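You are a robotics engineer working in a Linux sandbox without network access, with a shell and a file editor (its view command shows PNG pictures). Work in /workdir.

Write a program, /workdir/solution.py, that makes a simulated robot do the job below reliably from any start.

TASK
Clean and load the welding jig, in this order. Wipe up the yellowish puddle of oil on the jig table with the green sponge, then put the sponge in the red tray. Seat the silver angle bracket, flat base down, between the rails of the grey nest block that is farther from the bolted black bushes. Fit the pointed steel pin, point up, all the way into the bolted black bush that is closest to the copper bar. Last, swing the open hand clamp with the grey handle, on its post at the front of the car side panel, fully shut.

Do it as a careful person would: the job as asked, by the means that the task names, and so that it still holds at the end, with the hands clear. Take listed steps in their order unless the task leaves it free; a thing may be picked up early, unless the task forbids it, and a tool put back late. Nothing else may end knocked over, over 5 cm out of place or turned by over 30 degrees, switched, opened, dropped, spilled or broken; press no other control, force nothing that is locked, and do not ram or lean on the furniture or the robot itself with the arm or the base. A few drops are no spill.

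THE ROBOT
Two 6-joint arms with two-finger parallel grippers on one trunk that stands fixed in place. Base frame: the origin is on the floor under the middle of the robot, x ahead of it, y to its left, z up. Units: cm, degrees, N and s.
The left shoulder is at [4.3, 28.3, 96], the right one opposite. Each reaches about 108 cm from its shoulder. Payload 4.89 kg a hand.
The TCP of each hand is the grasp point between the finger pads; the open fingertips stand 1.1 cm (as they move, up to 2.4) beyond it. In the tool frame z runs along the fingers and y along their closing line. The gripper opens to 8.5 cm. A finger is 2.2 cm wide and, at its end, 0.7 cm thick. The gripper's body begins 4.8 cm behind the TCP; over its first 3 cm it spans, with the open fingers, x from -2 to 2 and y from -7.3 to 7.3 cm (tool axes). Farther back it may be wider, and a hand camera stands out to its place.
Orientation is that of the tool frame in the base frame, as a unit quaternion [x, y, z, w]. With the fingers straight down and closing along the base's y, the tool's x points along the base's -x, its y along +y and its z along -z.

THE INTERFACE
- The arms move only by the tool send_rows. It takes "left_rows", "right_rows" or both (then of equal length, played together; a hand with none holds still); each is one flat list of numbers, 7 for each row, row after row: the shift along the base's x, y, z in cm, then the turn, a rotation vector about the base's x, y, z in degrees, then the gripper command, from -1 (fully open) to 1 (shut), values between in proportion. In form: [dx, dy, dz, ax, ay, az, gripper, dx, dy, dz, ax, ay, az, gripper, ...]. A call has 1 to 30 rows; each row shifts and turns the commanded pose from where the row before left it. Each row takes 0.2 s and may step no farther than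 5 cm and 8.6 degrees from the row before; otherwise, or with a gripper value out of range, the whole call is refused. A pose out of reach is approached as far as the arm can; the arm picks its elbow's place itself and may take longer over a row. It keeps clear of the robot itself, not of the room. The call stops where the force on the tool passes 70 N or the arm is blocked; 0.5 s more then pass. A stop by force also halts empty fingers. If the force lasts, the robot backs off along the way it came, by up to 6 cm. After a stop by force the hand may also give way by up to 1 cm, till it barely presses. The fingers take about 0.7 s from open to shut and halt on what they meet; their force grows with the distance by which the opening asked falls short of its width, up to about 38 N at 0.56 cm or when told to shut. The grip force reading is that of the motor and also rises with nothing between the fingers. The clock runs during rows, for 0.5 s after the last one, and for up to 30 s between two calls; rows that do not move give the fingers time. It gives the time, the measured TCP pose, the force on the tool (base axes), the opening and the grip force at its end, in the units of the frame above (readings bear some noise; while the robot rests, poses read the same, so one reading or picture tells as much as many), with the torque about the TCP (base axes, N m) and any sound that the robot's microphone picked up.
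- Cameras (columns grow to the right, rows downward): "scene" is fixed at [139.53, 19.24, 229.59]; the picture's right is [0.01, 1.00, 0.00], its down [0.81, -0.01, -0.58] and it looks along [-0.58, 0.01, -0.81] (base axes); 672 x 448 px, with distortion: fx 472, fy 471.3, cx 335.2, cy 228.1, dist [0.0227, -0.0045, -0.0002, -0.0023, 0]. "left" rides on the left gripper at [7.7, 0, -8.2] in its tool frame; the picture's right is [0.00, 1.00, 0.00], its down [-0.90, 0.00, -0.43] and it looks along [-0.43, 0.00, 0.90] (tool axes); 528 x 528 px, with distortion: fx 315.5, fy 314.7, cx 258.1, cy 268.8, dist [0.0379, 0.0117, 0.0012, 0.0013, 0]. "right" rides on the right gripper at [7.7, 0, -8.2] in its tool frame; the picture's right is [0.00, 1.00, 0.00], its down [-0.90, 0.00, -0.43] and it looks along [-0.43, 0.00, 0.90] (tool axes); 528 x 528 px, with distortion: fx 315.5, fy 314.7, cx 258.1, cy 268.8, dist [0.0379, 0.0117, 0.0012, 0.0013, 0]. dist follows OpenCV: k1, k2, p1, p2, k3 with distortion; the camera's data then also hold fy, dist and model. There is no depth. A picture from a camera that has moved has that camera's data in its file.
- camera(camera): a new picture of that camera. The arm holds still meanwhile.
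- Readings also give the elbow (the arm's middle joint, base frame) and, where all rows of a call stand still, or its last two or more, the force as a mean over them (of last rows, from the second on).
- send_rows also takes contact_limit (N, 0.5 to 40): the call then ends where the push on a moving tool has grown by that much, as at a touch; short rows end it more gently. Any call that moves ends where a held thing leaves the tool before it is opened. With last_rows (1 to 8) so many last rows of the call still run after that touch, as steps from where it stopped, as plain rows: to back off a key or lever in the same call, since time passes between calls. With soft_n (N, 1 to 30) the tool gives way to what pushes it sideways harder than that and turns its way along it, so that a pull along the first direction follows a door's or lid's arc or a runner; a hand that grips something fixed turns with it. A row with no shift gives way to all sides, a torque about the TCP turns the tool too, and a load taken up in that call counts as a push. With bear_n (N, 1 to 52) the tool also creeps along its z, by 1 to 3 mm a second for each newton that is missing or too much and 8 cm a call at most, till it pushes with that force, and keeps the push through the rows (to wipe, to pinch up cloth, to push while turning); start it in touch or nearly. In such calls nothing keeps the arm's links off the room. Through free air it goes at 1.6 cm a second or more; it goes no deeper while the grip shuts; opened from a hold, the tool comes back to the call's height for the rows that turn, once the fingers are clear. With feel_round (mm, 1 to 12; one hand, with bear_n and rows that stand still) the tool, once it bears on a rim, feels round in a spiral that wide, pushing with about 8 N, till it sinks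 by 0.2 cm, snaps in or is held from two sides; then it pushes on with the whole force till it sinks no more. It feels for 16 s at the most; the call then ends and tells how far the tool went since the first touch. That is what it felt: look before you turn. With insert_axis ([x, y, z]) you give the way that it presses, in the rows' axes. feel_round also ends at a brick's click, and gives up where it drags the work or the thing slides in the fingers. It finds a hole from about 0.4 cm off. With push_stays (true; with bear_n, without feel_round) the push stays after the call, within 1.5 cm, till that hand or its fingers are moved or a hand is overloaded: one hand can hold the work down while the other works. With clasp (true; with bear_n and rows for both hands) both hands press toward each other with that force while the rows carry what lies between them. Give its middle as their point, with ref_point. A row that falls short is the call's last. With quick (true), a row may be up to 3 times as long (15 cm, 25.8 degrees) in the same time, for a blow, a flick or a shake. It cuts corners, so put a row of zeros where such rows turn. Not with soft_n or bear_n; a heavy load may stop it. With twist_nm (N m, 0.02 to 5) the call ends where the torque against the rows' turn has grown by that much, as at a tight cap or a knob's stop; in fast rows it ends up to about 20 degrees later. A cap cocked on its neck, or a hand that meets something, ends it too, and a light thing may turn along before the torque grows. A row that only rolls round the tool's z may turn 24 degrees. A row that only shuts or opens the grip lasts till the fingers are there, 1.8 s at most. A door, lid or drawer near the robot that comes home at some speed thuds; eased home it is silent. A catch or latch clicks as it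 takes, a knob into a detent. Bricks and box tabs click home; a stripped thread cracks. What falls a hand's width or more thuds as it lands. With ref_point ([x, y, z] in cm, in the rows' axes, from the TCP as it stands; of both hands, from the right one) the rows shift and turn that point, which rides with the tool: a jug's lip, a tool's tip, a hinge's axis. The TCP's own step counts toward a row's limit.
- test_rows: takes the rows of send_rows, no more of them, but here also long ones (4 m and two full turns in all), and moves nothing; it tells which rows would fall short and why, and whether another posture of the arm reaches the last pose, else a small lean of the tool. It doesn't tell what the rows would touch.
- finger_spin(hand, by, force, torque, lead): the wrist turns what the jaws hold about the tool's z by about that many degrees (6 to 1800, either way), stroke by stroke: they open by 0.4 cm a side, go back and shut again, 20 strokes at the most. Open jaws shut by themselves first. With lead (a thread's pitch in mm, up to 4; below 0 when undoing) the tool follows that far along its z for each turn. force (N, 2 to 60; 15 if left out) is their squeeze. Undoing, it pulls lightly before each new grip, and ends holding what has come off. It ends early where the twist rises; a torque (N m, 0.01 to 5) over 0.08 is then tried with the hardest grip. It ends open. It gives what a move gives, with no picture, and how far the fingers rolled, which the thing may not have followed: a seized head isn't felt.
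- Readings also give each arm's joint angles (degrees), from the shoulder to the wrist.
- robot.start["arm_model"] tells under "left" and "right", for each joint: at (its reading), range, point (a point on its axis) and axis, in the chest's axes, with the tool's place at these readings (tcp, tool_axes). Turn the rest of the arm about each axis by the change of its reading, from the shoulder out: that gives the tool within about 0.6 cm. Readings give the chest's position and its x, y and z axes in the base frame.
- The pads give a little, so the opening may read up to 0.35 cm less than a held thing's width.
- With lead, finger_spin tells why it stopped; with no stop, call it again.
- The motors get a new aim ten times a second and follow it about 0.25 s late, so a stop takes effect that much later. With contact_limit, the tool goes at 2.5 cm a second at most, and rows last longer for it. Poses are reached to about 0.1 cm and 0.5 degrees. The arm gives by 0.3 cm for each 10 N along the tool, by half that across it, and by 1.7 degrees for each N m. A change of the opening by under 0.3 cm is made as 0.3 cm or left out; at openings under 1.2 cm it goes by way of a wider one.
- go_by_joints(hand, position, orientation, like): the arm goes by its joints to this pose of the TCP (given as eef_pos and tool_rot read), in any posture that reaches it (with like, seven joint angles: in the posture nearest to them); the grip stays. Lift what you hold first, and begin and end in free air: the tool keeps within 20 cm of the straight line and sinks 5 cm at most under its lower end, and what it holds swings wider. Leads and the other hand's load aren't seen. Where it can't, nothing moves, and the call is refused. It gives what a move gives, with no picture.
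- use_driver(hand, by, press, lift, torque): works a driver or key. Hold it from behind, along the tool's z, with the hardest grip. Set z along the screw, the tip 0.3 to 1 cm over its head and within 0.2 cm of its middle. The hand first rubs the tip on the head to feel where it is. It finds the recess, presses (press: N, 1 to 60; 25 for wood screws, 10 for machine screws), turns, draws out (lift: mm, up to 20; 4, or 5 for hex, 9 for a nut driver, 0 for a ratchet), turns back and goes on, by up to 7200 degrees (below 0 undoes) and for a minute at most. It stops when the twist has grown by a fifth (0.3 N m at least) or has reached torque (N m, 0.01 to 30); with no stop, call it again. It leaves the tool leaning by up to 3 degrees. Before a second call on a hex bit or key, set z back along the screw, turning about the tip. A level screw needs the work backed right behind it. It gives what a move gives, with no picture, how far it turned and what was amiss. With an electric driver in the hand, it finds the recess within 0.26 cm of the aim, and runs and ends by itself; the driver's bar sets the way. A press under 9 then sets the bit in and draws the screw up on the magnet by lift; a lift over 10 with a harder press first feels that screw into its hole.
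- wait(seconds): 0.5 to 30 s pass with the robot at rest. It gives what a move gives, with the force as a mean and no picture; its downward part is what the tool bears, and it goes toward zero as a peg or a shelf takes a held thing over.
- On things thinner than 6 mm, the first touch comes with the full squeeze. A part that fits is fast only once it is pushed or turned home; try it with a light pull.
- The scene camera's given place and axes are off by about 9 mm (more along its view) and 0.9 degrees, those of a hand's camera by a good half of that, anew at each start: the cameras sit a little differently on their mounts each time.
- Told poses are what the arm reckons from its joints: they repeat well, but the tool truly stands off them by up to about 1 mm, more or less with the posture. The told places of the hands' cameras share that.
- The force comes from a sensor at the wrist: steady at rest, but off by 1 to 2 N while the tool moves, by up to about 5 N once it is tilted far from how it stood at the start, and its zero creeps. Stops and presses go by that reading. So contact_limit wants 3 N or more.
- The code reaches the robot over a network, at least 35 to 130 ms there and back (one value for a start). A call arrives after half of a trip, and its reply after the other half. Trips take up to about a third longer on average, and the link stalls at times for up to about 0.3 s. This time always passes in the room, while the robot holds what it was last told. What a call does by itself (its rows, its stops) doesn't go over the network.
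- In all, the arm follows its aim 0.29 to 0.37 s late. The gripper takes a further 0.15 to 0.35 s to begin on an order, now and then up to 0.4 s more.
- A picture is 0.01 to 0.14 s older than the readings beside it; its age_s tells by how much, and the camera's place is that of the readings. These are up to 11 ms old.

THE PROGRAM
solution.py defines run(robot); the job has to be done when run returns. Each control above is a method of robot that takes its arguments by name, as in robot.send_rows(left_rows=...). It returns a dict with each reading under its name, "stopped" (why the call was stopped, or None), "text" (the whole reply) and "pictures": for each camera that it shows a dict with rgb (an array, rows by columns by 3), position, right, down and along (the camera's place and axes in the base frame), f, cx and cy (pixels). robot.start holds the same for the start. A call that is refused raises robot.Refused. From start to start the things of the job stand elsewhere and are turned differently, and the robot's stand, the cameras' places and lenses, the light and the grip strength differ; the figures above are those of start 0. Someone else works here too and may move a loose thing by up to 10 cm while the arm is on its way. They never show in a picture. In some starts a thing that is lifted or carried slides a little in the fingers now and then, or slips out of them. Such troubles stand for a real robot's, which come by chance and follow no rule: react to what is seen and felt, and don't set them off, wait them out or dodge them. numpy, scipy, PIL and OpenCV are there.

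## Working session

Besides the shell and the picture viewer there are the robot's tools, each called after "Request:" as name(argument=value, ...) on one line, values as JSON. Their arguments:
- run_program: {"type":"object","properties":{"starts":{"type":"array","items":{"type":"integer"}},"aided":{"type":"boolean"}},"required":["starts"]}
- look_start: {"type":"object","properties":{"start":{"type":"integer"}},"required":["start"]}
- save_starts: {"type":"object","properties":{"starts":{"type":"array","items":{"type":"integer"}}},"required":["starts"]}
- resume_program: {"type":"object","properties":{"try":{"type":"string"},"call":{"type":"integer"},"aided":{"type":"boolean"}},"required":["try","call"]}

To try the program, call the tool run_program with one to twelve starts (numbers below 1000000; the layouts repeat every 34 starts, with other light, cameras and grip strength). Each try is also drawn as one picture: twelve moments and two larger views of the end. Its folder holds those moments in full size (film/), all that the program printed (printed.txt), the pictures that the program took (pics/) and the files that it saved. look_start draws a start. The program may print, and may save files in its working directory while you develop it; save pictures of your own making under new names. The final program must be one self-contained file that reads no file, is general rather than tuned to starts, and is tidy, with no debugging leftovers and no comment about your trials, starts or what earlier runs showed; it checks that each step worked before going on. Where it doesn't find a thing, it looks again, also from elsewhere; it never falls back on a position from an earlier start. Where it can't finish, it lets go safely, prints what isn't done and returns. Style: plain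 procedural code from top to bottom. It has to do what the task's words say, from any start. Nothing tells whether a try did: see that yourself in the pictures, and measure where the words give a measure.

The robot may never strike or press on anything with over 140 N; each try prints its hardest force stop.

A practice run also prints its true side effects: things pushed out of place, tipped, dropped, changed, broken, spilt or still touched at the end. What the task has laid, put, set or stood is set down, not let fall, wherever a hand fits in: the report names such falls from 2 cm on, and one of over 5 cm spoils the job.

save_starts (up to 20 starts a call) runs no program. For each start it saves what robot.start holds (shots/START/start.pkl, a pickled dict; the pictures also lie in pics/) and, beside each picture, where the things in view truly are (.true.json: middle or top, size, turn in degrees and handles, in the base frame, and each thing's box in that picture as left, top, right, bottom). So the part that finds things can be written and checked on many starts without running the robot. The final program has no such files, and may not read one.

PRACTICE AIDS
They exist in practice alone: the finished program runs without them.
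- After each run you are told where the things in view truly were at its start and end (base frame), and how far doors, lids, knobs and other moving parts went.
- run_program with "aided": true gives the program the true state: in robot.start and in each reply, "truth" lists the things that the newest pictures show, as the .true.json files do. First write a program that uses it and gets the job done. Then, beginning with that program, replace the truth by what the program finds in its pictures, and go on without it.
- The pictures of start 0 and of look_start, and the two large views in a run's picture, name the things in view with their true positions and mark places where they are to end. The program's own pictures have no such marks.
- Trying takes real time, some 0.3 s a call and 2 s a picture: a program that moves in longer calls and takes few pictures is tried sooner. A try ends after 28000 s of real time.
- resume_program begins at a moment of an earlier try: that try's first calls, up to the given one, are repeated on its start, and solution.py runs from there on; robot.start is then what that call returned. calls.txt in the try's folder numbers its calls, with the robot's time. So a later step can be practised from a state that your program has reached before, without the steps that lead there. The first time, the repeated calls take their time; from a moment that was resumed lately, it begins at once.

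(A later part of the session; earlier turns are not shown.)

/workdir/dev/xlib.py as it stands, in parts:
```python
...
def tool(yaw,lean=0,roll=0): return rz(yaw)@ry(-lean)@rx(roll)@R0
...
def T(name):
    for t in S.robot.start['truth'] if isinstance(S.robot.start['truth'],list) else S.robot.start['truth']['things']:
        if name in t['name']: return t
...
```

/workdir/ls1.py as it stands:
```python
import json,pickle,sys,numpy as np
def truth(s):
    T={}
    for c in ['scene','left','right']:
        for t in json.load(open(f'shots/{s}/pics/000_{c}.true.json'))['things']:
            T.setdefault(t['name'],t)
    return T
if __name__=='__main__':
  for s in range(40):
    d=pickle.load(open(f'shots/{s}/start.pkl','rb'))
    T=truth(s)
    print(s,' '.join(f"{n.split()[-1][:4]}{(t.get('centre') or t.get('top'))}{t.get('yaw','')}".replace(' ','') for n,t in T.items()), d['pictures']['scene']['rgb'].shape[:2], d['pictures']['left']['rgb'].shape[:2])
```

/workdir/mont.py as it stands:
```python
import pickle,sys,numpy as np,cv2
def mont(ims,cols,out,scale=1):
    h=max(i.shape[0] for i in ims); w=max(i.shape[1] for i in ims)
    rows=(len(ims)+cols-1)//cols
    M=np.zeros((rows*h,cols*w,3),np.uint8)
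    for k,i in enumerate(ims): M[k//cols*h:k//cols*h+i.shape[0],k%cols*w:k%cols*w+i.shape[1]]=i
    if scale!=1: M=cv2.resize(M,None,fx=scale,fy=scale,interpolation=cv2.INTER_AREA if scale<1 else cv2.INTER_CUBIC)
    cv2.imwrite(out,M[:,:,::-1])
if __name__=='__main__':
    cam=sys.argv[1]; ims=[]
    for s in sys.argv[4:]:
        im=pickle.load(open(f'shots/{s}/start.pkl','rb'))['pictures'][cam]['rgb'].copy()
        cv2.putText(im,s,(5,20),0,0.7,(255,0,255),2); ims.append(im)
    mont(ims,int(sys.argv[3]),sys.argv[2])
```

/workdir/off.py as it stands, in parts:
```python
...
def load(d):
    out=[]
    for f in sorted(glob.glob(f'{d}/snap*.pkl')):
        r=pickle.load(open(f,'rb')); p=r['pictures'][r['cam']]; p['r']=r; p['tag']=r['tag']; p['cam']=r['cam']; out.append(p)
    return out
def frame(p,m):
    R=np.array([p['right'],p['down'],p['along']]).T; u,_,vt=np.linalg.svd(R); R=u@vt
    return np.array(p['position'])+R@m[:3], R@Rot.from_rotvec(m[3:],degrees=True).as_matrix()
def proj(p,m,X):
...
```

View /workdir/v/a.png

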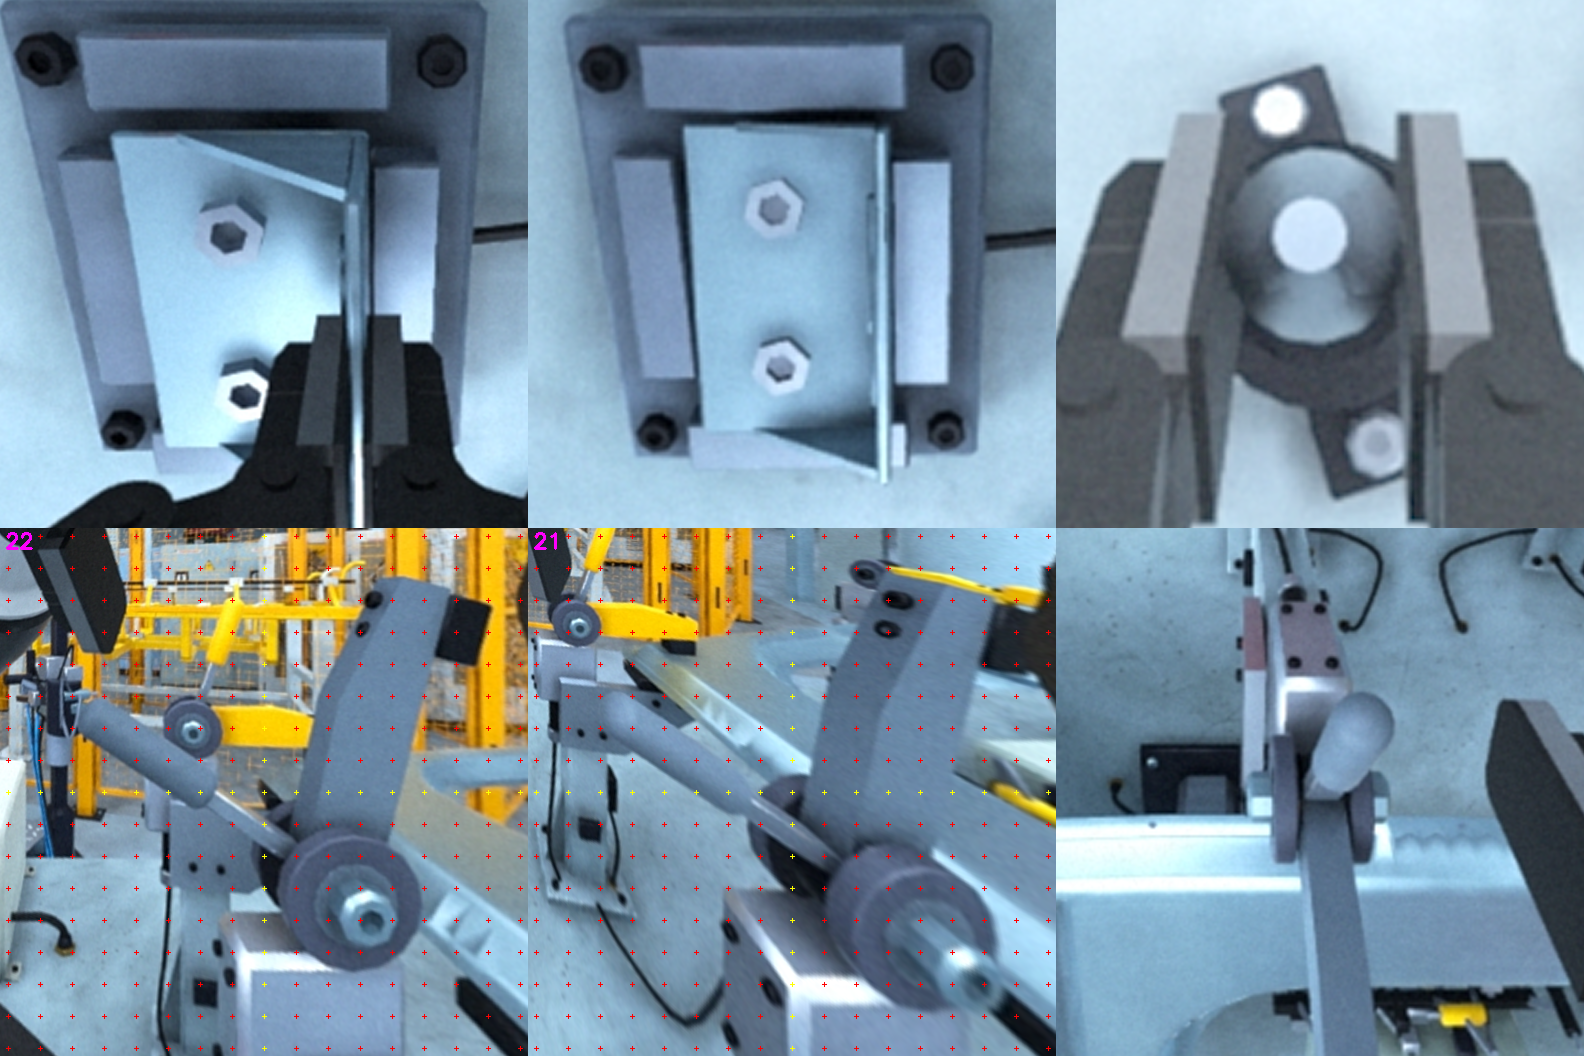

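```bash
cd /workdir; mkdir -p src; cat > src/00_head.py <<'E'
"""Clean and load the welding jig: wipe the oil, seat the bracket, fit the pin, shut the clamp.

Lengths are in cm, angles in degrees, places in the robot's base frame. A pose is a pair
(position, rotation matrix). Things are found by fitting the edges of simple solid models
to the camera pictures.
"""
import itertools

import cv2
import numpy as np
from scipy.optimize import least_squares
from scipy.spatial import ConvexHull
from scipy.spatial.transform import Rotation

X, Y, Z = np.eye(3)
FINGERS_DOWN = np.diag([-1.0, 1.0, -1.0])
CAMERA_ON_TOOL = np.array([7.7, 0.0, -8.2])
CAMERA_TILT = 25.5
FULL_OPENING = 8.5

state = {}


class Trouble(Exception):
    """A step cannot be finished."""


# ---------------------------------------------------------------- geometry

def unit(vector):
    return np.asarray(vector, float) / np.linalg.norm(vector)


def flat(vector):
    return np.array([vector[0], vector[1], 0.0])


def at_height(point, height):
    return np.array([point[0], point[1], height], float)


def turn(vector):
    """Rotation matrix of a rotation vector in degrees."""
    return cv2.Rodrigues(np.radians(np.asarray(vector, float)))[0]


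def turn_vector(matrix):
    return Rotation.from_matrix(matrix).as_rotvec(degrees=True)


def heading(vector):
    return np.degrees(np.arctan2(vector[1], vector[0]))


def direction(angle):
    return turn(angle * Z)[:, 0]


def angle_between(a, b):
    return np.degrees(np.arccos(np.clip(unit(a) @ unit(b), -1, 1)))


def wrap(angle, period=360):
    return (angle + period / 2) % period - period / 2


def swing(a, b):
    """Smallest rotation that takes direction a to direction b."""
    axis = np.cross(a, b)
    return turn(axis / (np.linalg.norm(axis) + 1e-12) * angle_between(a, b))


def compose(a, b):
    return a[0] + a[1] @ b[0], a[1] @ b[1]


def invert(pose):
    return -pose[1].T @ pose[0], pose[1].T


def shifted(pose, shift):
    return pose[0] + shift, pose[1]


def tool_turn(yaw, lean=0.0, lean_toward=None):
    """Tool pointing down with its camera looking along yaw, then leant toward a heading."""
    toward = direction(yaw if lean_toward is None else lean_toward)
    return turn(np.cross(toward, Z) * lean) @ turn(yaw * Z) @ FINGERS_DOWN


def fingertip_reach(opening):
    """How far the fingertips stand beyond the TCP at this opening."""
    return np.sqrt(32.66 - (opening / 2 - 0.55) ** 2) - 3.255

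E
cat > src/10_models.py <<'E'

# ---------------------------------------------------------------- solid models

def box(xs, ys, zs):
    return np.array(list(itertools.product(xs, ys, zs)), float)


def lathe(profile, centre=(0, 0), sides=24, phase=0):
    """Solid of revolution about z from (radius, height) pairs."""
    angles = np.radians(phase + np.arange(sides) * 360 / sides)
    return np.array([[centre[0] + r * np.cos(a), centre[1] + r * np.sin(a), z]
                     for r, z in profile for a in angles])


def make_model(solids, spacing=0.3):
    """Sample the edges of convex solids, each with its tangent and the two faces that meet there."""
    samples, hulls = [], []
    for corners in solids:
        hull = ConvexHull(corners)
        faces = hull.equations
        hulls.append(np.unique(faces.round(5), axis=0))
        for face, neighbours in enumerate(hull.neighbors):
            for k, other in enumerate(neighbours):
                if other < face or faces[face, :3] @ faces[other, :3] > 0.9999:
                    continue
                a, b = corners[np.delete(hull.simplices[face], k)]
                length = np.linalg.norm(b - a)
                count = max(1, round(length / spacing))
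                samples += [[*(a + (b - a) * (i + 0.5) / count), *unit(b - a), *faces[face], *faces[other],
                             length / count] for i in range(count)]
    samples = np.array(samples)
    return dict(points=samples[:, :3], tangents=samples[:, 3:6], face_a=samples[:, 6:10],
                face_b=samples[:, 10:14], lengths=samples[:, 14], hulls=hulls, corners=np.vstack(solids),
                crease=np.sum(samples[:, 6:9] * samples[:, 10:13], axis=1) < 0.75)


def hidden(model, points, eye):
    """Which points lie behind the model as seen from eye (all in the model's frame)."""
    result = np.zeros(len(points), bool)
    for faces in model["hulls"]:
        near = points @ faces[:, :3].T + faces[:, 3] + 0.01
        rate = faces[:, :3] @ eye + faces[:, 3] + 0.01 - near
        crossing = -near / np.where(np.abs(rate) < 1e-9, 1e-9, rate)
        enters = np.where(rate < 0, crossing, 0).max(axis=1)
        leaves = np.where(rate >= 0, crossing, 1).min(axis=1)
        result |= enters < leaves
    return result


def visible_edges(model, eye):
    front_a = model["face_a"][:, :3] @ eye + model["face_a"][:, 3] > 0
    front_b = model["face_b"][:, :3] @ eye + model["face_b"][:, 3] > 0
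    index = np.flatnonzero((front_a != front_b) | (front_a & model["crease"]))
    return index[~hidden(model, model["points"][index], eye)]

E
cat > src/20_vision.py <<'E'

# ---------------------------------------------------------------- cameras

def make_view(name, picture):
    """A picture with its camera's data and the maps that the edge search needs."""
    left, _, right = np.linalg.svd(np.array([picture["right"], picture["down"], picture["along"]]).T)
    rgb = np.asarray(picture["rgb"], np.float32)
    smooth = cv2.GaussianBlur(np.sqrt(rgb + 12) * 24, (0, 0), 0.8)
    slopes = np.dstack([cv2.Sobel(smooth, cv2.CV_32F, 1, 0, ksize=1), cv2.Sobel(smooth, cv2.CV_32F, 0, 1, ksize=1)]) / 2
    return dict(name=name, rgb=rgb, slopes=slopes, told=(np.array(picture["position"], float), left @ right),
                focal=np.array([picture["f"], picture.get("fy", picture["f"])]),
                centre=np.array([picture["cx"], picture["cy"]]),
                dist=np.array(picture.get("dist", np.zeros(5)), float),
                clear=np.ones(rgb.shape[:2], np.uint8))


def camera_pose(view, mount=None):
    """The told pose of the camera, corrected by the measured error of its mount."""
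    mount = state["mounts"][view["name"]] if mount is None else mount
    return compose(view["told"], (mount[:3], turn(mount[3:])))


def project(view, points, mount=None):
    eye, axes = camera_pose(view, mount)
    local = (np.asarray(points) - eye) @ axes
    depth = np.maximum(local[..., 2], 0.1)
    x, y = np.clip(local[..., 0] / depth, -3, 3), np.clip(local[..., 1] / depth, -3, 3)
    k1, k2, p1, p2, k3 = view["dist"]
    r2 = np.minimum(x * x + y * y, 2.5)
    radial = 1 + r2 * (k1 + r2 * (k2 + r2 * k3))
    return np.stack([x * radial + 2 * p1 * x * y + p2 * (r2 + 2 * x * x),
                     y * radial + p1 * (r2 + 2 * y * y) + 2 * p2 * x * y], axis=-1) * view["focal"] + view["centre"]


def rays(view, pixels):
    eye, axes = camera_pose(view)
    ideal = (np.reshape(pixels, (-1, 1, 2)) - view["centre"]) / view["focal"]
    ideal = cv2.undistortPoints(ideal, np.eye(3), view["dist"]).reshape(-1, 2)
    along = np.c_[ideal, np.ones(len(ideal))] @ axes.T
    return eye, along / np.linalg.norm(along, axis=1, keepdims=True)


def on_level(view, pixels, height):
    eye, along = rays(view, pixels)
    return eye + along * (height - eye[2]) / np.minimum(along[:, 2:], -1e-3)


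def sample(image, pixels):
    """Image values at an array (rows by columns by 2) of pixel places; zero outside."""
    return cv2.remap(image, pixels.astype(np.float32), None, cv2.INTER_LINEAR)


def in_sight(view, points):
    pixels = project(view, np.atleast_2d(points))
    return sample(view["clear"], pixels[None])[0] > 0


def cover(view, corners, margin=5):
    """Mark the part of a picture that a convex solid hides."""
    outline = cv2.convexHull(project(view, corners).round().astype(np.int32))
    cv2.fillConvexPoly(view["clear"], outline, 0)
    cv2.polylines(view["clear"], [outline], True, 0, margin)


def cover_gripper(view, tool, opening):
    half, tip = opening / 2, fingertip_reach(opening)
    solids = [box((-2, 2), (-3.8, 3.8), (-7.5, -5.0))]
    for side in (-1, 1):
        solids.append(box((-1.1, 1.1), (side * half, side * (half + 0.75)), (tip - 3.8, tip)))
        solids.append(box((-1.4, 1.4), (side * (half + 0.3), side * (half + 1.5)), (tip - 5.5, tip - 2.2)))
        solids.append(np.vstack([box((-2, 2), (side * (half + 0.3), side * (half + 3.2)), (tip - 4.2, tip - 5.5)),
                                 box((-2, 2), (side * 0.9, side * 7.3), (-7.5,))]))
    for corners in solids:
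        cover(view, corners @ tool[1].T + tool[0])
    view["clear"][:3] = view["clear"][-3:] = view["clear"][:, :3] = view["clear"][:, -3:] = 0


# ---------------------------------------------------------------- fitting models to edges

def outline(model, pose, view, others=()):
    """Visible edge samples of a placed model: model points, pixels, image normals and weights."""
    eye = camera_pose(view)[0]
    index = visible_edges(model, (eye - pose[0]) @ pose[1])
    world = model["points"][index] @ pose[1].T + pose[0]
    keep = in_sight(view, world) if len(index) else np.zeros(0, bool)
    for other, (place, axes) in others:
        keep &= ~hidden(other, (world - place) @ axes, (eye - place) @ axes)
    index, world = index[keep], world[keep]
    pixels = project(view, world)
    along = (project(view, world + 0.05 * model["tangents"][index] @ pose[1].T) - pixels) / 0.05
    scale = np.linalg.norm(along, axis=1) + 1e-9
    normals = np.c_[-along[:, 1], along[:, 0]] / scale[:, None]
    return model["points"][index], pixels, normals, scale * model["lengths"][index]


def edge_strength(view, pixels, normals):
    """Contrast across the normals, less the contrast along them, at pixels (samples by steps by 2)."""
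    tangents = np.c_[normals[:, 1], -normals[:, 0]]
    slopes = sum(np.dstack([sample(view["slopes"][..., k:k + 3], pixels + shift * tangents[:, None]) for k in (0, 3)])
                 for shift in (-1.3, 0, 1.3)) / 3
    across = slopes[..., :3] * normals[:, None, :1] + slopes[..., 3:] * normals[:, None, 1:]
    along = slopes[..., :3] * tangents[:, None, :1] + slopes[..., 3:] * tangents[:, None, 1:]
    return np.sqrt(np.mean(across ** 2, axis=2)), np.sqrt(np.mean(along ** 2, axis=2))


def match_edges(view, pixels, normals, reach):
    """Distance along each normal to the likeliest edge in the picture, and how clear that edge is (0 to 1)."""
    steps = np.arange(-reach - 1, reach + 1.01, 0.5)
    across, along = edge_strength(view, pixels[:, None] + steps[:, None] * normals[:, None], normals)
    clarity = np.clip((across - 1.5 * along - 0.5) / (across + 3), 0, 1)
    peaks = (across[:, 1:-1] >= across[:, :-2]) & (across[:, 1:-1] > across[:, 2:])
    merit = peaks * clarity[:, 1:-1] * np.exp(-0.5 * (steps[1:-1] / (0.7 * reach)) ** 2)
    rows, best = np.arange(len(pixels)), merit.argmax(axis=1) + 1
    before, peak, after = across[rows, best - 1], across[rows, best], across[rows, best + 1]
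    fine = np.clip(0.5 * (after - before) / np.maximum(2 * peak - before - after, 1e-6), -0.5, 0.5)
    return steps[best] + 0.5 * fine, clarity[rows, best] * (merit.max(axis=1) > 0)


def fit(model, pose, views, freedom, reaches=(6, 4, 3, 2, 2), others=()):
    """Refine a pose on the edges in the views; returns it with the share of its outline that was found.

    Each row of freedom is a way in which the pose may change (shift and turn, base axes).
    """
    freedom = np.array(freedom, float)
    score = 0.0
    for reach in reaches:
        slopes, gaps, weights, lengths = [], [], [], []
        for view in views:
            points, pixels, normals, length = outline(model, pose, view, others)
            if len(points) < 5:
                continue
            gap, clarity = match_edges(view, pixels, normals, reach)
            arms = points @ pose[1].T
            moves = [way[:3] + np.cross(np.radians(way[3:]), arms) for way in freedom]
            slopes.append(np.array([np.sum((project(view, pose[0] + arms + 0.01 * move) - pixels) * normals, axis=1)
                                    for move in moves]).T / 0.01)
            gaps.append(gap), weights.append(clarity), lengths.append(length)
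        if not gaps:
            return pose, 0.0
        slopes, gaps, weights, lengths = map(np.concatenate, (slopes, gaps, weights, lengths))
        step = np.zeros(len(freedom))
        for _ in range(6):
            trust = weights * lengths / (1 + ((gaps - slopes @ step) / (0.3 * reach)) ** 2)
            step = np.linalg.solve(slopes.T @ (slopes * trust[:, None]) + 2 * np.eye(len(step)),
                                   slopes.T @ (trust * gaps))
        change = step @ freedom
        pose = pose[0] + change[:3], turn(change[3:]) @ pose[1]
        found = np.minimum(2 * weights, 1) * np.exp(-0.5 * (gaps - slopes @ step) ** 2)
        score = found @ lengths / (lengths.sum() + 30)
    return pose, score


SLIDING = np.eye(6)[[0, 1]]
SHIFTING = np.eye(6)[[0, 1, 2]]
ON_TABLE = np.eye(6)[[0, 1, 5]]
LEVEL = np.eye(6)[[0, 1, 2, 5]]
ANY_WAY = np.eye(6)
E
cat > dv.py <<'E'
# offline helpers
import pickle,glob,sys,time,json
from mont import mont
def use(*names):
    g=sys._getframe(1).f_globals
    for n in names:
        for f in glob.glob(f'/workdir/src/{n}*.py'): exec(compile(open(f).read(),f,'exec'),g); exec(compile(open(f).read(),f,'exec'),globals()) if False else None
E
cat > dvv.py <<'E'
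np.set_printoptions(precision=2,suppress=True,linewidth=170)
state['mounts']={k:np.zeros(6) for k in('left','right','scene')}
def tool_of(view):
    a=np.radians(25.5); C=np.array([[0,1,0],[-np.cos(a),0,-np.sin(a)],[-np.sin(a),0,np.cos(a)]]).T
    R=view['told'][1]@C.T; return view['told'][0]-R@CAMERA_ON_TOOL,R
def oldviews(d,openings={}):
    out=[]
    for i,f in enumerate(sorted(glob.glob(f'{d}/snap*.pkl'))):
        r=pickle.load(open(f,'rb')); v=make_view(r['cam'],r['pictures'][r['cam']]); v['truth']=r.get('truth')
        if r['cam']!='scene': cover_gripper(v,tool_of(v),openings.get(i,8.53))
        out.append(v)
    return out
def show(view,items,centre,half,size=500,txt='',mask=True):
    u,v=project(view,centre); k=size/(2*half)
    M=np.array([[k,0,size/2-k*u],[0,k,size/2-k*v]]); rgb=255*(view['rgb']/255)**.75
    if mask: rgb=rgb+(view['clear']==0)[...,None]*np.array([35,0,0])
    im=cv2.warpAffine(np.clip(rgb,0,255).astype(np.uint8),M,(size,size),flags=cv2.INTER_CUBIC)
    for model,pose in items:
        _,px,_,_=outline(model,pose,view)
        for q in px@M[:,:2].T+M[:,2]: cv2.circle(im,(int(q[0]*16),int(q[1]*16)),14,(255,0,0),-1,cv2.LINE_AA,4)
    cv2.putText(im,txt,(5,20),0,0.6,(255,0,255),2); return im
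E
cat > t4.py <<'E'
from dv import *
use('00','10','20'); exec(open('dvv.py').read())
state['mounts']['right']=np.load('m1.npy')
P=oldviews('runs/003_start1'); Q=oldviews('runs/004_start1',{14:.27,15:.27,12:3,19:5,20:5,21:2.56,23:2.56,25:4})
Rj=turn(-45*Z)
def nest(p):
    a,b,w,h,la,lb,bx,by,br,bh,X0,Y0=p
    s=[box((-X0,X0),(-Y0,Y0),(-3,0)),lathe([(.6,0),(.6,.05)])]
    for k in(-1,1):
        s+=[box((k*a,k*(a+w)),(-la,la),(0,h)),box((-lb,lb),(k*b,k*(b+w)),(0,h))]+[lathe([(br,0),(br,bh)],(k*bx,j*by),12) for j in(-1,1)]
    return make_model(s)
def bracket(p):
    t,g0,g1,nx,ny,nr,nh,L,W,H,gi=p
    s=[box((-L,L),(-W,W),(0,t)),box((-L,L),(W-t,W),(t,H))]
    for k in(-1,1):
        s+=[np.array([[k*x,y,z] for x in(L-gi-t,L-gi) for y,z in((g0,t),(W-t,t),(W-t,g1))]),lathe([(nr,t),(nr,nh)],(k*nx,ny),6,NP)]
    return make_model(s)
def pin(p):
    r0,z0,r1,z1,r2,z2,r3,z3=p
    return make_model([lathe([(r0,0),(r0,z0)]),lathe([(r1,z0),(r1,z1)]),lathe([(r2,z1),(r2,z2),(r3,z3)])])
def bush(p):
    r,h,hr,ew,el,eh,bx,br,bh=p
    return make_model([lathe([(r,0),(r,h)]),lathe([(hr,h),(hr,h+.02)]),box((-ew,ew),(-el,el),(0,eh))]+[lathe([(br,eh),(br,bh)],(0,k*bx),12) for k in(-1,1)])
def tune(f,p,pose,views,fr,steps=(.1,.05,.025)):
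    p=np.array(p,float); pose,best=fit(f(p),pose,views,fr)
    for st in steps:
      for rep in range(2):
        for i in range(len(p)):
            for d in(st,-st):
                q=p.copy(); q[i]+=d; ps,sc=fit(f(q),pose,views,fr,(2,))
                if sc>best+1e-4: p,best,pose=q,sc,ps; break
    print(f.__name__,p.round(3).tolist(),pose[0],heading(pose[1][:,0]),best); return f(p),pose
NP=0
if __name__=='__main__':
  ims=[]
  t=time.time()
  m,ps=tune(nest,[4.1,2.6,1.4,1.1,2.9,2.9,4.9,4.05,.55,.5,6,5],(np.array([57.26,20.54,74]),Rj),[P[10],P[11],P[12],P[4]],ON_TABLE); ims+=[show(P[11],[(m,ps)],ps[0],120),show(Q[15],[(m,ps)],ps[0],120)]
  m,ps=tune(bracket,[.25,-1.2,3.3,2,-.4,.75,.7,4,2.5,3.6,0],(np.array([64.33,-2.1,71]),Rj),[P[7],P[8],P[9],Q[11],Q[12]],ON_TABLE); ims+=[show(P[8],[(m,ps)],ps[0]+Z,80),show(Q[11],[(m,ps)],ps[0]+Z,80)]
  m,ps=tune(pin,[.8,3,1.3,3.5,.9,6.5,.35,8],(np.array([72.8,-13.4,71]),Rj),[P[13],P[14],P[15],P[2],Q[19],Q[20]],SLIDING); ims+=[show(P[14],[(m,ps)],ps[0]+4*Z,55),show(Q[20],[(m,ps)],ps[0]+4*Z,55)]
  m,ps=tune(bush,[2,3,.88,1,3.6,.5,2.8,.5,.9],(np.array([95.46,-20.5,71]),Rj),[P[16],P[17],P[18],Q[18]],ON_TABLE); ims+=[show(P[16],[(m,ps)],ps[0]+Z,60),show(P[18],[(m,ps)],ps[0]+Z,60)]
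  ims.append(show(Q[19],[],tool_of(Q[19])[0],264))
  mont(ims,3,'v/a.png'); print(time.time()-t)
E
python3 t4.py
```

```text
nest [4.15, 2.7, 1.375, 1.175, 2.95, 2.9, 4.9, 4.05, 0.55, 0.35, 6.0, 4.975] [57.26 20.51 74.  ] -45.017605143625524 0.6232521579346096
bracket [0.25, -1.2, 3.25, 1.9, -0.3, 0.75, 0.55, 4.025, 2.425, 3.65, -0.025] [64.34 -2.1  71.  ] -45.15437289310413 0.6204443814744874
pin [0.675, 3.225, 1.275, 3.65, 0.9, 6.425, 0.3, 8.075] [ 72.79 -13.43  71.  ] -45.0 0.7985016876765343
bush [1.95, 3.0, 0.88, 0.925, 3.425, 0.625, 2.75, 0.45, 0.975] [ 95.43 -20.53  71.  ] -44.73756955799795 0.7144503621068938
28.818432331085205
```

View /workdir/v/a.png

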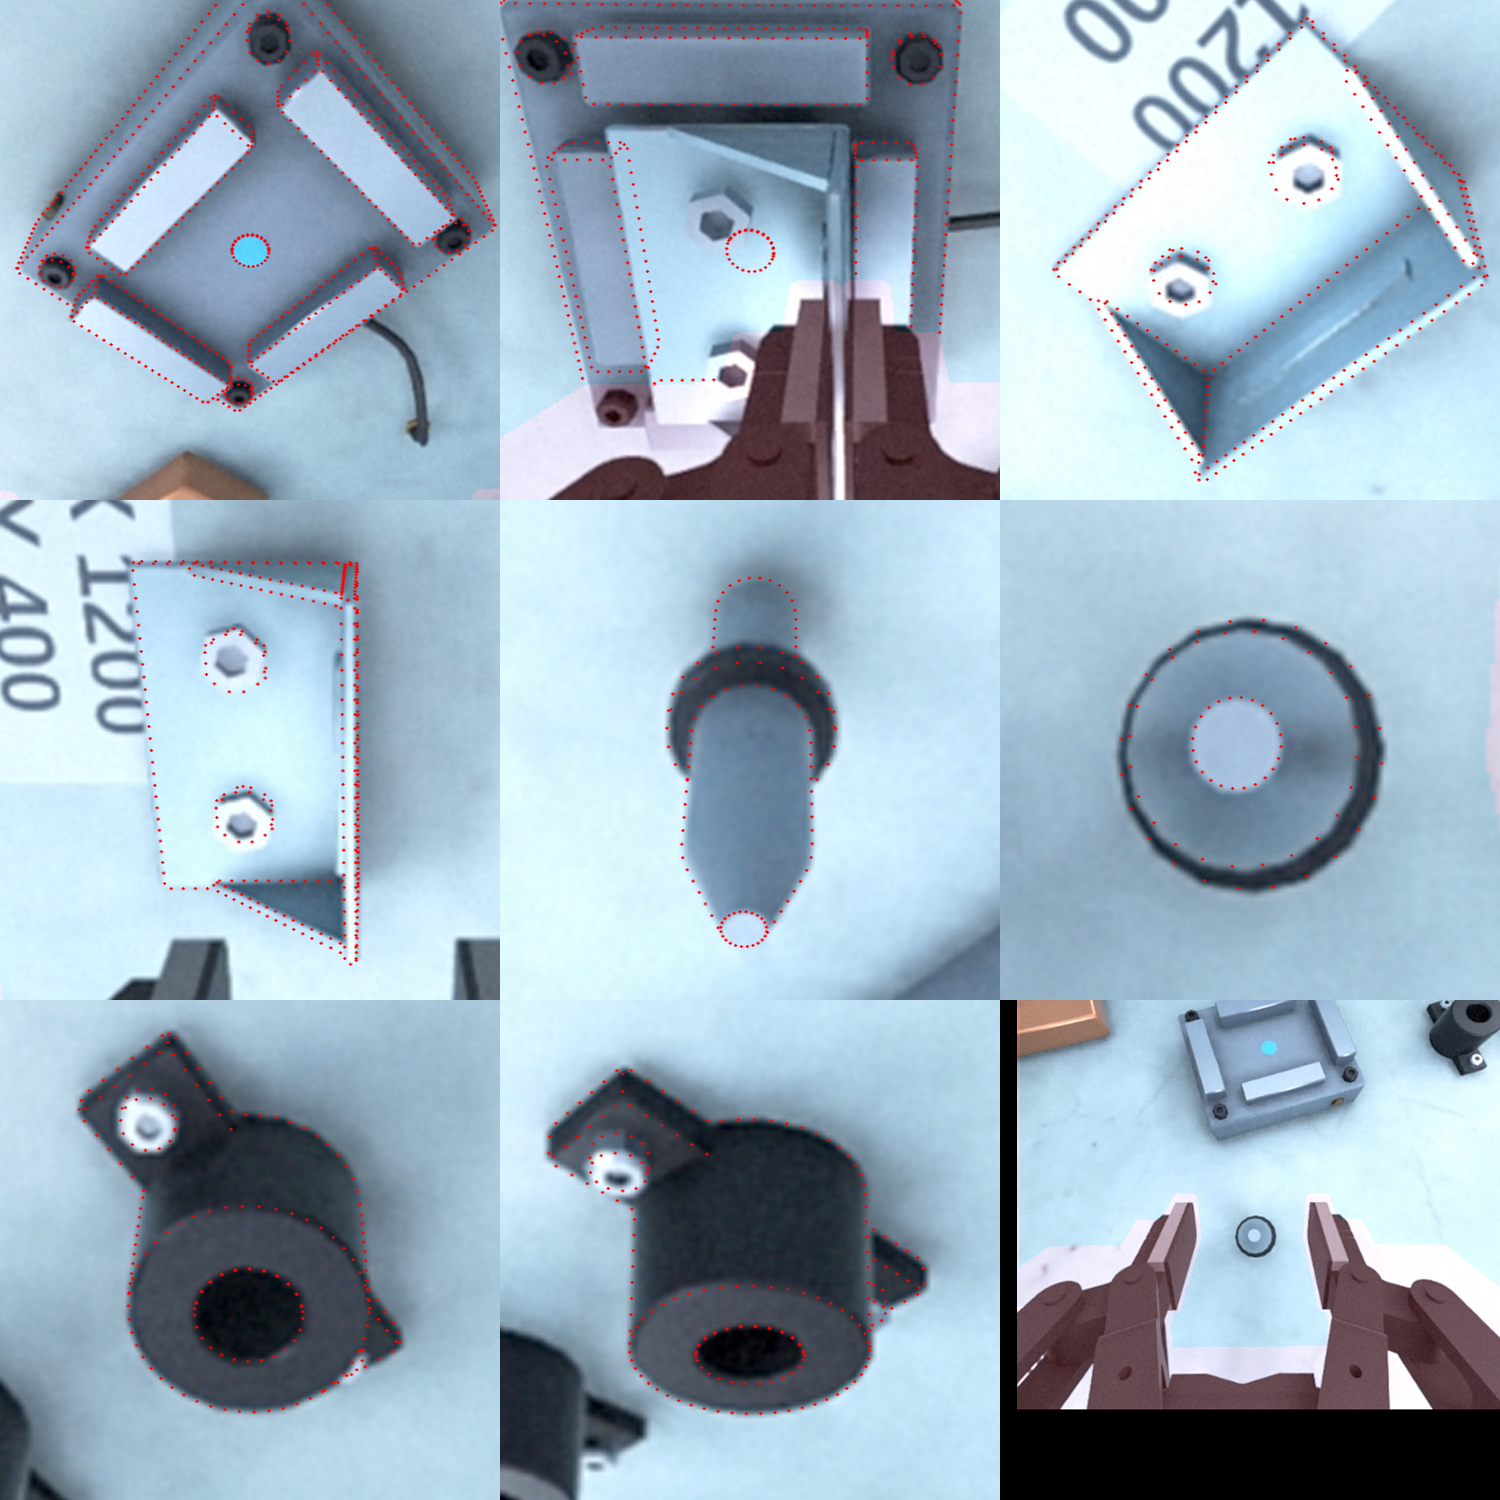

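```bash
cd /workdir; cat > src/11_things.py <<'E'

def nest_model():
    """Origin at the blue dot on the floor of the pocket, x along the pocket."""
    solids = [box((-6, 6), (-5, 5), (-NEST_HEIGHT, 0)), lathe([(0.6, 0), (0.6, 0.05)])]
    for side in (-1, 1):
        solids.append(box((side * 4.13, side * 5.53), (-2.93, 2.93), (0, RAIL_HEIGHT)))
        solids.append(box((-2.92, 2.92), (side * 2.65, side * 4.05), (0, RAIL_HEIGHT)))
        solids += [lathe([(0.54, 0), (0.54, 0.4)], (side * 4.9, y), 12) for y in (-4.05, 4.05)]
    return make_model(solids)


def bracket_model():
    """Origin in the middle of the underside, x along the wall, the wall at +y."""
    sheet = 0.25
    solids = [box((-4, 4), (-2.5, 2.5), (0, sheet)), box((-4, 4), (2.5 - sheet, 2.5), (sheet, BRACKET_HEIGHT))]
    for side in (-1, 1):
        solids.append(np.array([[side * x, y, z] for x in (4 - sheet, 4)
                                for y, z in ((-1.25, sheet), (2.5 - sheet, sheet), (2.5 - sheet, 3.25))]))
        solids.append(lathe([(0.75, sheet), (0.75, 0.65)], (side * 1.95, -0.3), 6))
    return make_model(solids)


def pin_model():
    """Origin in the middle of the foot, z toward the point."""
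    return make_model([lathe([(0.78, 0), (0.78, 3.1)]), lathe([(1.28, 3.1), (1.28, 3.6)]),
                       lathe([(0.9, 3.6), (0.9, 6.45), (0.3, 8.03)])], 0.2)


def bush_model():
    """Origin on the table, y through the two bolts."""
    return make_model([lathe([(1.97, 0), (1.97, BUSH_HEIGHT)]), lathe([(0.88, BUSH_HEIGHT), (0.88, BUSH_HEIGHT + 0.02)]),
                       box((-0.92, 0.92), (-3.42, 3.42), (0, 0.6))]
                      + [lathe([(0.45, 0.6), (0.45, 1.0)], (0, y), 12) for y in (-2.75, 2.75)])


def sponge_model():
    return make_model([np.vstack([lathe([(0.8, 0), (0.8, 2.9)], (x, y), 12) for x in (-3.7, 3.7) for y in (-2.2, 2.2)])], 0.5)


def tray_model():
    solids = [box((-10, 10), (-5, 5), (0, TRAY_FLOOR))]
    for side in (-1, 1):
        solids.append(box((-10, 10), (side * 4.7, side * 5), (TRAY_FLOOR, 3)))
        solids.append(box((side * 9.7, side * 10), (-4.7, 4.7), (TRAY_FLOOR, 3)))
        solids.append(box((side * 10, side * 10.6), (-4, 4), (2.4, 2.8)))
    return make_model(solids, 0.7)


def clamp_model():
    """Origin on the pivot, z along the hinge, x along the handle; shutting turns x toward y."""
    grip = lathe([(1.0, 8.8), (1.55, 9.6), (1.6, 18.2), (1.15, 19.2), (0.4, 19.6)], sides=16)[:, [2, 0, 1]]
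    stem = lathe([(0.7, 3.5), (0.7, 8.8)], sides=16)[:, [2, 0, 1]]
    lever = np.array([[x, y, z] for z in (-1.2, 1.2)
                      for x, y in ((3, -2.2), (3, 2.2), (11, 2.2), (11, -2.2), (17.5, -0.8), (17.5, 2.2))])
    solids = [grip, stem, lever @ turn(LEVER_ANGLE * Z).T]
    for side in (-1, 1):
        solids.append(lathe([(3.7, side * 1.5), (3.7, side * 2.7)]))
        solids.append(lathe([(1.5, side * 2.7), (1.5, side * 3.9)], sides=12))
    return make_model(solids, 0.6)


NEST_HEIGHT, RAIL_HEIGHT, BRACKET_HEIGHT, BUSH_HEIGHT, TRAY_FLOOR = 3.0, 1.2, 3.6, 3.0, 0.3
LEVER_ANGLE = 70.0
NEST, BRACKET, PIN, BUSH = nest_model(), bracket_model(), pin_model(), bush_model()
SPONGE, TRAY, CLAMP = sponge_model(), tray_model(), clamp_model()
COPPER = make_model([box((-7.5, 7.5), (-2.5, 2.5), (0, 2.5))], 0.7)
E
cat > src/21_colour.py <<'E'


# ---------------------------------------------------------------- colours

def tints(view):
    """Redness, blueness and brightness of each pixel, as logarithms relative to the pale background."""
    if "tints" not in view:
        levels = np.log(cv2.GaussianBlur(view["rgb"], (0, 0), 0.8) + 8)
        maps = np.dstack([levels[..., 0] - levels[..., 1], levels[..., 2] - levels[..., 1], levels[..., 1]])
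        seen = maps[view["clear"] > 0]
        low, high = np.percentile(seen[:, 2], (45, 85))
        view["tints"] = maps - np.median(seen[(seen[:, 2] >= low) & (seen[:, 2] <= high)], axis=0)
    return view["tints"]


def colour_mask(view, colour):
    red, blue, bright = np.moveaxis(tints(view), 2, 0)
    if colour == "green":
        mask = (red < -0.2) & (blue < -0.3) & (bright < -0.2)
    elif colour == "red":
        mask = (red > 0.95) & (blue > -0.75)
    elif colour == "copper":
        mask = (red > 0.33) & (red < 0.95) & (blue < -0.18) & (blue > -0.8) & (bright > -1.0)
    elif colour == "cyan":
        mask = (red < -0.42) & (blue > 0) & (bright > -0.45)
    else:
        mask = (bright < -1.0) & (np.abs(red) < 0.5) & (np.abs(blue) < 0.4)
    return (mask & (view["clear"] > 0)).astype(np.uint8)


def blobs(view, colour, least=20):
    """Patches of a colour, largest first, each with its border and whether it is wholly in sight."""
    borders, _ = cv2.findContours(cv2.morphologyEx(colour_mask(view, colour), cv2.MORPH_CLOSE, np.ones((3, 3))),
                                  cv2.RETR_EXTERNAL, cv2.CHAIN_APPROX_NONE)
    inner = cv2.erode(view["clear"], np.ones((5, 5)), borderValue=0)
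    found = []
    for border in borders:
        moments, border = cv2.moments(border), border[:, 0]
        if moments["m00"] >= least:
            found.append(dict(area=moments["m00"], border=border.astype(float),
                              middle=np.array([moments["m10"], moments["m01"]]) / moments["m00"],
                              whole=inner[border[:, 1], border[:, 0]].all()))
    return sorted(found, key=lambda blob: -blob["area"])


def meeting_point(sightings):
    """The point nearest to the rays of (view, pixel) pairs, and how far the worst ray misses it."""
    lines = [rays(view, pixel) for view, pixel in sightings]
    across = [np.eye(3) - np.outer(along, along) for _, along in lines]
    point = np.linalg.lstsq(sum(across), sum(m @ eye for m, (eye, _) in zip(across, lines)), rcond=None)[0]
    return point, max(np.linalg.norm(m @ (point - eye)) for m, (eye, _) in zip(across, lines))


def spot_in_space(views, colour, area):
    """Where two cameras agree on a patch of this colour and of about this area (cm2)."""
    best, place = 3.0, None
    for first, second in itertools.combinations(views, 2):
        for a, b in itertools.product(blobs(first, colour)[:6], blobs(second, colour)[:6]):
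            sightings = [(first, a["middle"]), (second, b["middle"])]
            point, miss = meeting_point(sightings)
            offsets = [point - view["told"][0] for view in (first, second)]
            sizes = [blob["area"] * (np.linalg.norm(offset) / view["focal"][0]) ** 2
                     for view, blob, offset in zip((first, second), (a, b), offsets)]
            cost = (0.5 * miss + np.abs(np.log(np.array(sizes) / area)).sum() + 10 / (1 + angle_between(*offsets))
                    + 0.7 * (not a["whole"]) + 0.7 * (not b["whole"]))
            if cost < best and offsets[0][2] < 0 and offsets[1][2] < 0 and np.linalg.norm(point[:2]) < 130:
                best, place = cost, point
    return place


def lay_patch(view, blob, height):
    """Centre, heading, length and width of the rectangle around a patch that lies at this height."""
    centre, (a, b), angle = cv2.minAreaRect(on_level(view, blob["border"], height)[:, :2].astype(np.float32))
    return at_height(centre, height), angle + 90 * (b > a), max(a, b), min(a, b)
E
cat > t5.py <<'E'
from dv import *
from ls1 import truth
use('00','10','11','20','21'); exec(open('dvv.py').read())
for s in range(40):
    d=pickle.load(open(f'shots/{s}/start.pkl','rb')); T=truth(s)
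    V=[make_view(k,p) for k,p in d['pictures'].items()]
    for v in V:
        if v['name']!='scene': cover_gripper(v,tool_of(v),8.5)
    a=spot_in_space(V,'green',62); b=spot_in_space(V,'red',210)
    print(s,None if a is None else a-T['scouring sponge']['centre'],None if b is None else b-T['shim tray']['centre'],[len(blobs(v,'cyan',2)) for v in V],d['left_eef_pos'],d['right_eef_pos'], 'box' in [t for t in json.load(open(f'shots/{s}/pics/000_scene.true.json'))['things'] if 'middle hand' in t['name']][0])
E
python3 t5.py
```

```text
0 [-0.71  0.3   1.86] [-1.01  0.26  1.95] [1, 0, 0] [29.18, 25.55, 147.06] [51.29, -28.2, 122.92] True
1 [ 0.22 -0.2   0.43] [-1.02  0.58 -1.62] [0, 1, 0] [29.79, 24.79, 143.36] [38.74, -2.62, 143.34] True
2 [ 1.91  1.1  -0.52] [-1.08  1.81 -1.03] [1, 1, 0] [31.88, 22.13, 143.35] [38.49, -4.96, 143.37] True
3 [-0.46  0.27  0.41] [-1.47  1.49 -0.98] [0, 1, 0] [30.27, 24.18, 143.43] [38.68, -3.44, 143.36] True
4 [ 0.27  0.78 -0.94] [-1.07  1.62 -2.01] [0, 1, 0] [30.08, 24.53, 143.37] [38.4, -5.51, 143.36] True
5 [-0.21  1.46  3.82] [-1.4   1.64  2.53] [0, 1, 1] [31.4, 22.84, 143.41] [38.65, -3.51, 143.38] True
6 [-0.17 -0.    2.27] [-0.06 -0.28  3.1 ] [2, 1, 1] [35.76, 31.14, 143.36] [38.56, -4.38, 143.34] True
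7 [-0.59  0.11  1.47] [-0.9   1.2   0.37] [0, 1, 1] [28.41, 26.52, 146.88] [38.22, -6.62, 143.37] True
8 [ 0.02  0.48 -0.52] [-1.69  1.64 -0.81] [0, 1, 0] [30.94, 23.37, 143.39] [51.32, -28.16, 123.0] True
9 [-0.95  0.31  1.13] [-1.67  0.1   0.82] [0, 1, 0] [35.43, 31.51, 143.39] [38.65, -2.89, 143.37] True
10 [0.31 0.27 2.14] [ 0.1  -0.34  1.32] [1, 1, 1] [32.15, 21.74, 143.4] [38.4, -5.42, 143.35] True
11 [ 0.   -1.61 -2.13] [-1.29  1.14  2.08] [0, 1, 0] [31.66, 22.41, 145.59] [38.63, -3.26, 143.36] True
12 [ 0.05 -0.08  3.38] [-0.98  0.84  2.52] [0, 1, 0] [31.78, 22.27, 143.39] [38.51, -4.55, 143.37] True
13 [-0.88  0.6   1.04] [-1.28  1.25  0.88] [0, 1, 0] [30.23, 24.27, 143.48] [37.76, -8.97, 143.33] True
14 [0.67 0.92 1.72] [-0.2   1.45 -0.72] [0, 1, 0] [30.05, 24.51, 143.36] [38.6, -3.84, 143.35] True
15 [ 0.88 -1.58 -2.54] [-1.22  0.33 -5.  ] [0, 1, 0] [29.8, 24.84, 143.41] [51.31, -28.15, 122.91] True
16 [-0.57 -0.43  2.15] [-1.13  0.6   0.35] [2, 1, 1] [34.58, 32.46, 143.43] [38.75, -2.59, 143.34] True
17 [-1.98 -0.17  2.12] [-2.77 -0.18  1.39] [0, 1, 0] [34.9, 32.1, 143.39] [38.64, -3.22, 143.36] True
18 [-0.97 -0.09  0.89] [-1.75  1.08  0.6 ] [0, 1, 0] [31.67, 22.4, 143.41] [38.31, -5.95, 143.31] True
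19 [ 0.68 -0.29 -3.24] [-0.87  0.77 -4.65] [0, 1, 0] [31.94, 22.0, 143.39] [38.68, -2.78, 143.37] True
20 [ 0.29  0.03 -0.27] [-0.99  1.18  0.08] [0, 1, 0] [35.03, 31.93, 143.41] [51.3, -28.19, 122.9] True
21 [ 0.65 -0.77 -1.56] [-0.88  0.77 -5.18] [0, 1, 0] [30.73, 23.71, 146.56] [38.55, -4.25, 143.38] True
22 [ 0.95 -0.26 -3.26] [-1.89  1.8  -5.8 ] [0, 1, 0] [29.96, 24.75, 143.48] [37.88, -8.39, 143.37] True
23 [-1.4   0.39  2.15] [-2.    1.07  2.03] [0, 1, 0] [31.98, 22.02, 143.39] [38.37, -6.09, 143.35] True
24 [-1.06 -0.34  0.87] [ 0.11  2.24 -2.04] [0, 0, 0] [29.27, 25.43, 143.42] [51.28, -28.2, 122.96] True
25 [0.3  0.93 0.31] [-0.49  1.63  1.28] [0, 1, 1] [31.05, 23.25, 143.39] [37.62, -9.41, 143.34] True
26 [ 0.07 -0.55  0.11] [-1.53  0.49 -1.98] [0, 1, 0] [29.43, 25.26, 143.39] [38.57, -4.21, 143.35] True
27 [-0.83 -0.6   2.7 ] [-1.58  0.67 -1.82] [0, 1, 0] [30.06, 24.52, 143.4] [38.18, -6.54, 143.39] True
28 [-0.24 -0.54  0.31] [-0.16  0.87 -1.69] [0, 2, 0] [51.3, 28.26, 122.93] [32.02, -34.99, 143.38] True
29 [-0.34  0.23  1.09] [-0.63  0.37 -5.1 ] [0, 0, 0] [35.26, 31.76, 143.42] [51.28, -28.2, 122.93] True
30 [0.59 0.73 1.7 ] [-0.13 -0.13  2.51] [0, 2, 0] [51.28, 28.21, 122.95] [31.35, -35.64, 143.35] True
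31 [-0.63  0.98  2.15] [-1.15  0.89  2.21] [3, 1, 1] [30.38, 24.11, 143.38] [38.72, -2.48, 143.29] True
32 [-0.64 -1.26  0.67] [-2.82  0.94 -3.39] [0, 1, 0] [35.43, 31.57, 143.34] [38.07, -7.14, 143.35] True
33 [ 0.39 -0.87 -2.91] [ 0.71 -0.28 -3.08] [0, 1, 0] [29.3, 25.45, 147.2] [38.07, -7.41, 143.39] True
34 [-1.24  0.    0.95] [-1.8   1.12 -3.87] [0, 0, 1] [31.71, 35.25, 147.34] [51.28, -28.24, 122.98] True
35 [-0.32 -0.09  0.63] [-1.23  1.69 -3.97] [0, 1, 0] [29.7, 24.97, 143.38] [51.25, -28.19, 122.98] True
36 [-0.9  -0.5  -0.44] [-2.23  1.42 -3.69] [0, 1, 0] [32.76, 20.82, 143.38] [38.22, -6.64, 143.35] True
37 [-0.14  1.3   0.36] [-1.07  2.39 -0.37] [0, 1, 0] [29.77, 24.86, 143.38] [38.46, -5.12, 143.35] True
38 [ 0.48  0.25 -3.99] [-1.22  2.08 -0.37] [1, 1, 0] [29.9, 24.73, 143.4] [38.07, -7.28, 143.36] True
39 [0.16 0.5  0.19] [-2.89  1.23 -1.09] [0, 1, 0] [30.23, 24.34, 143.43] [51.3, -28.21, 122.96] True
```

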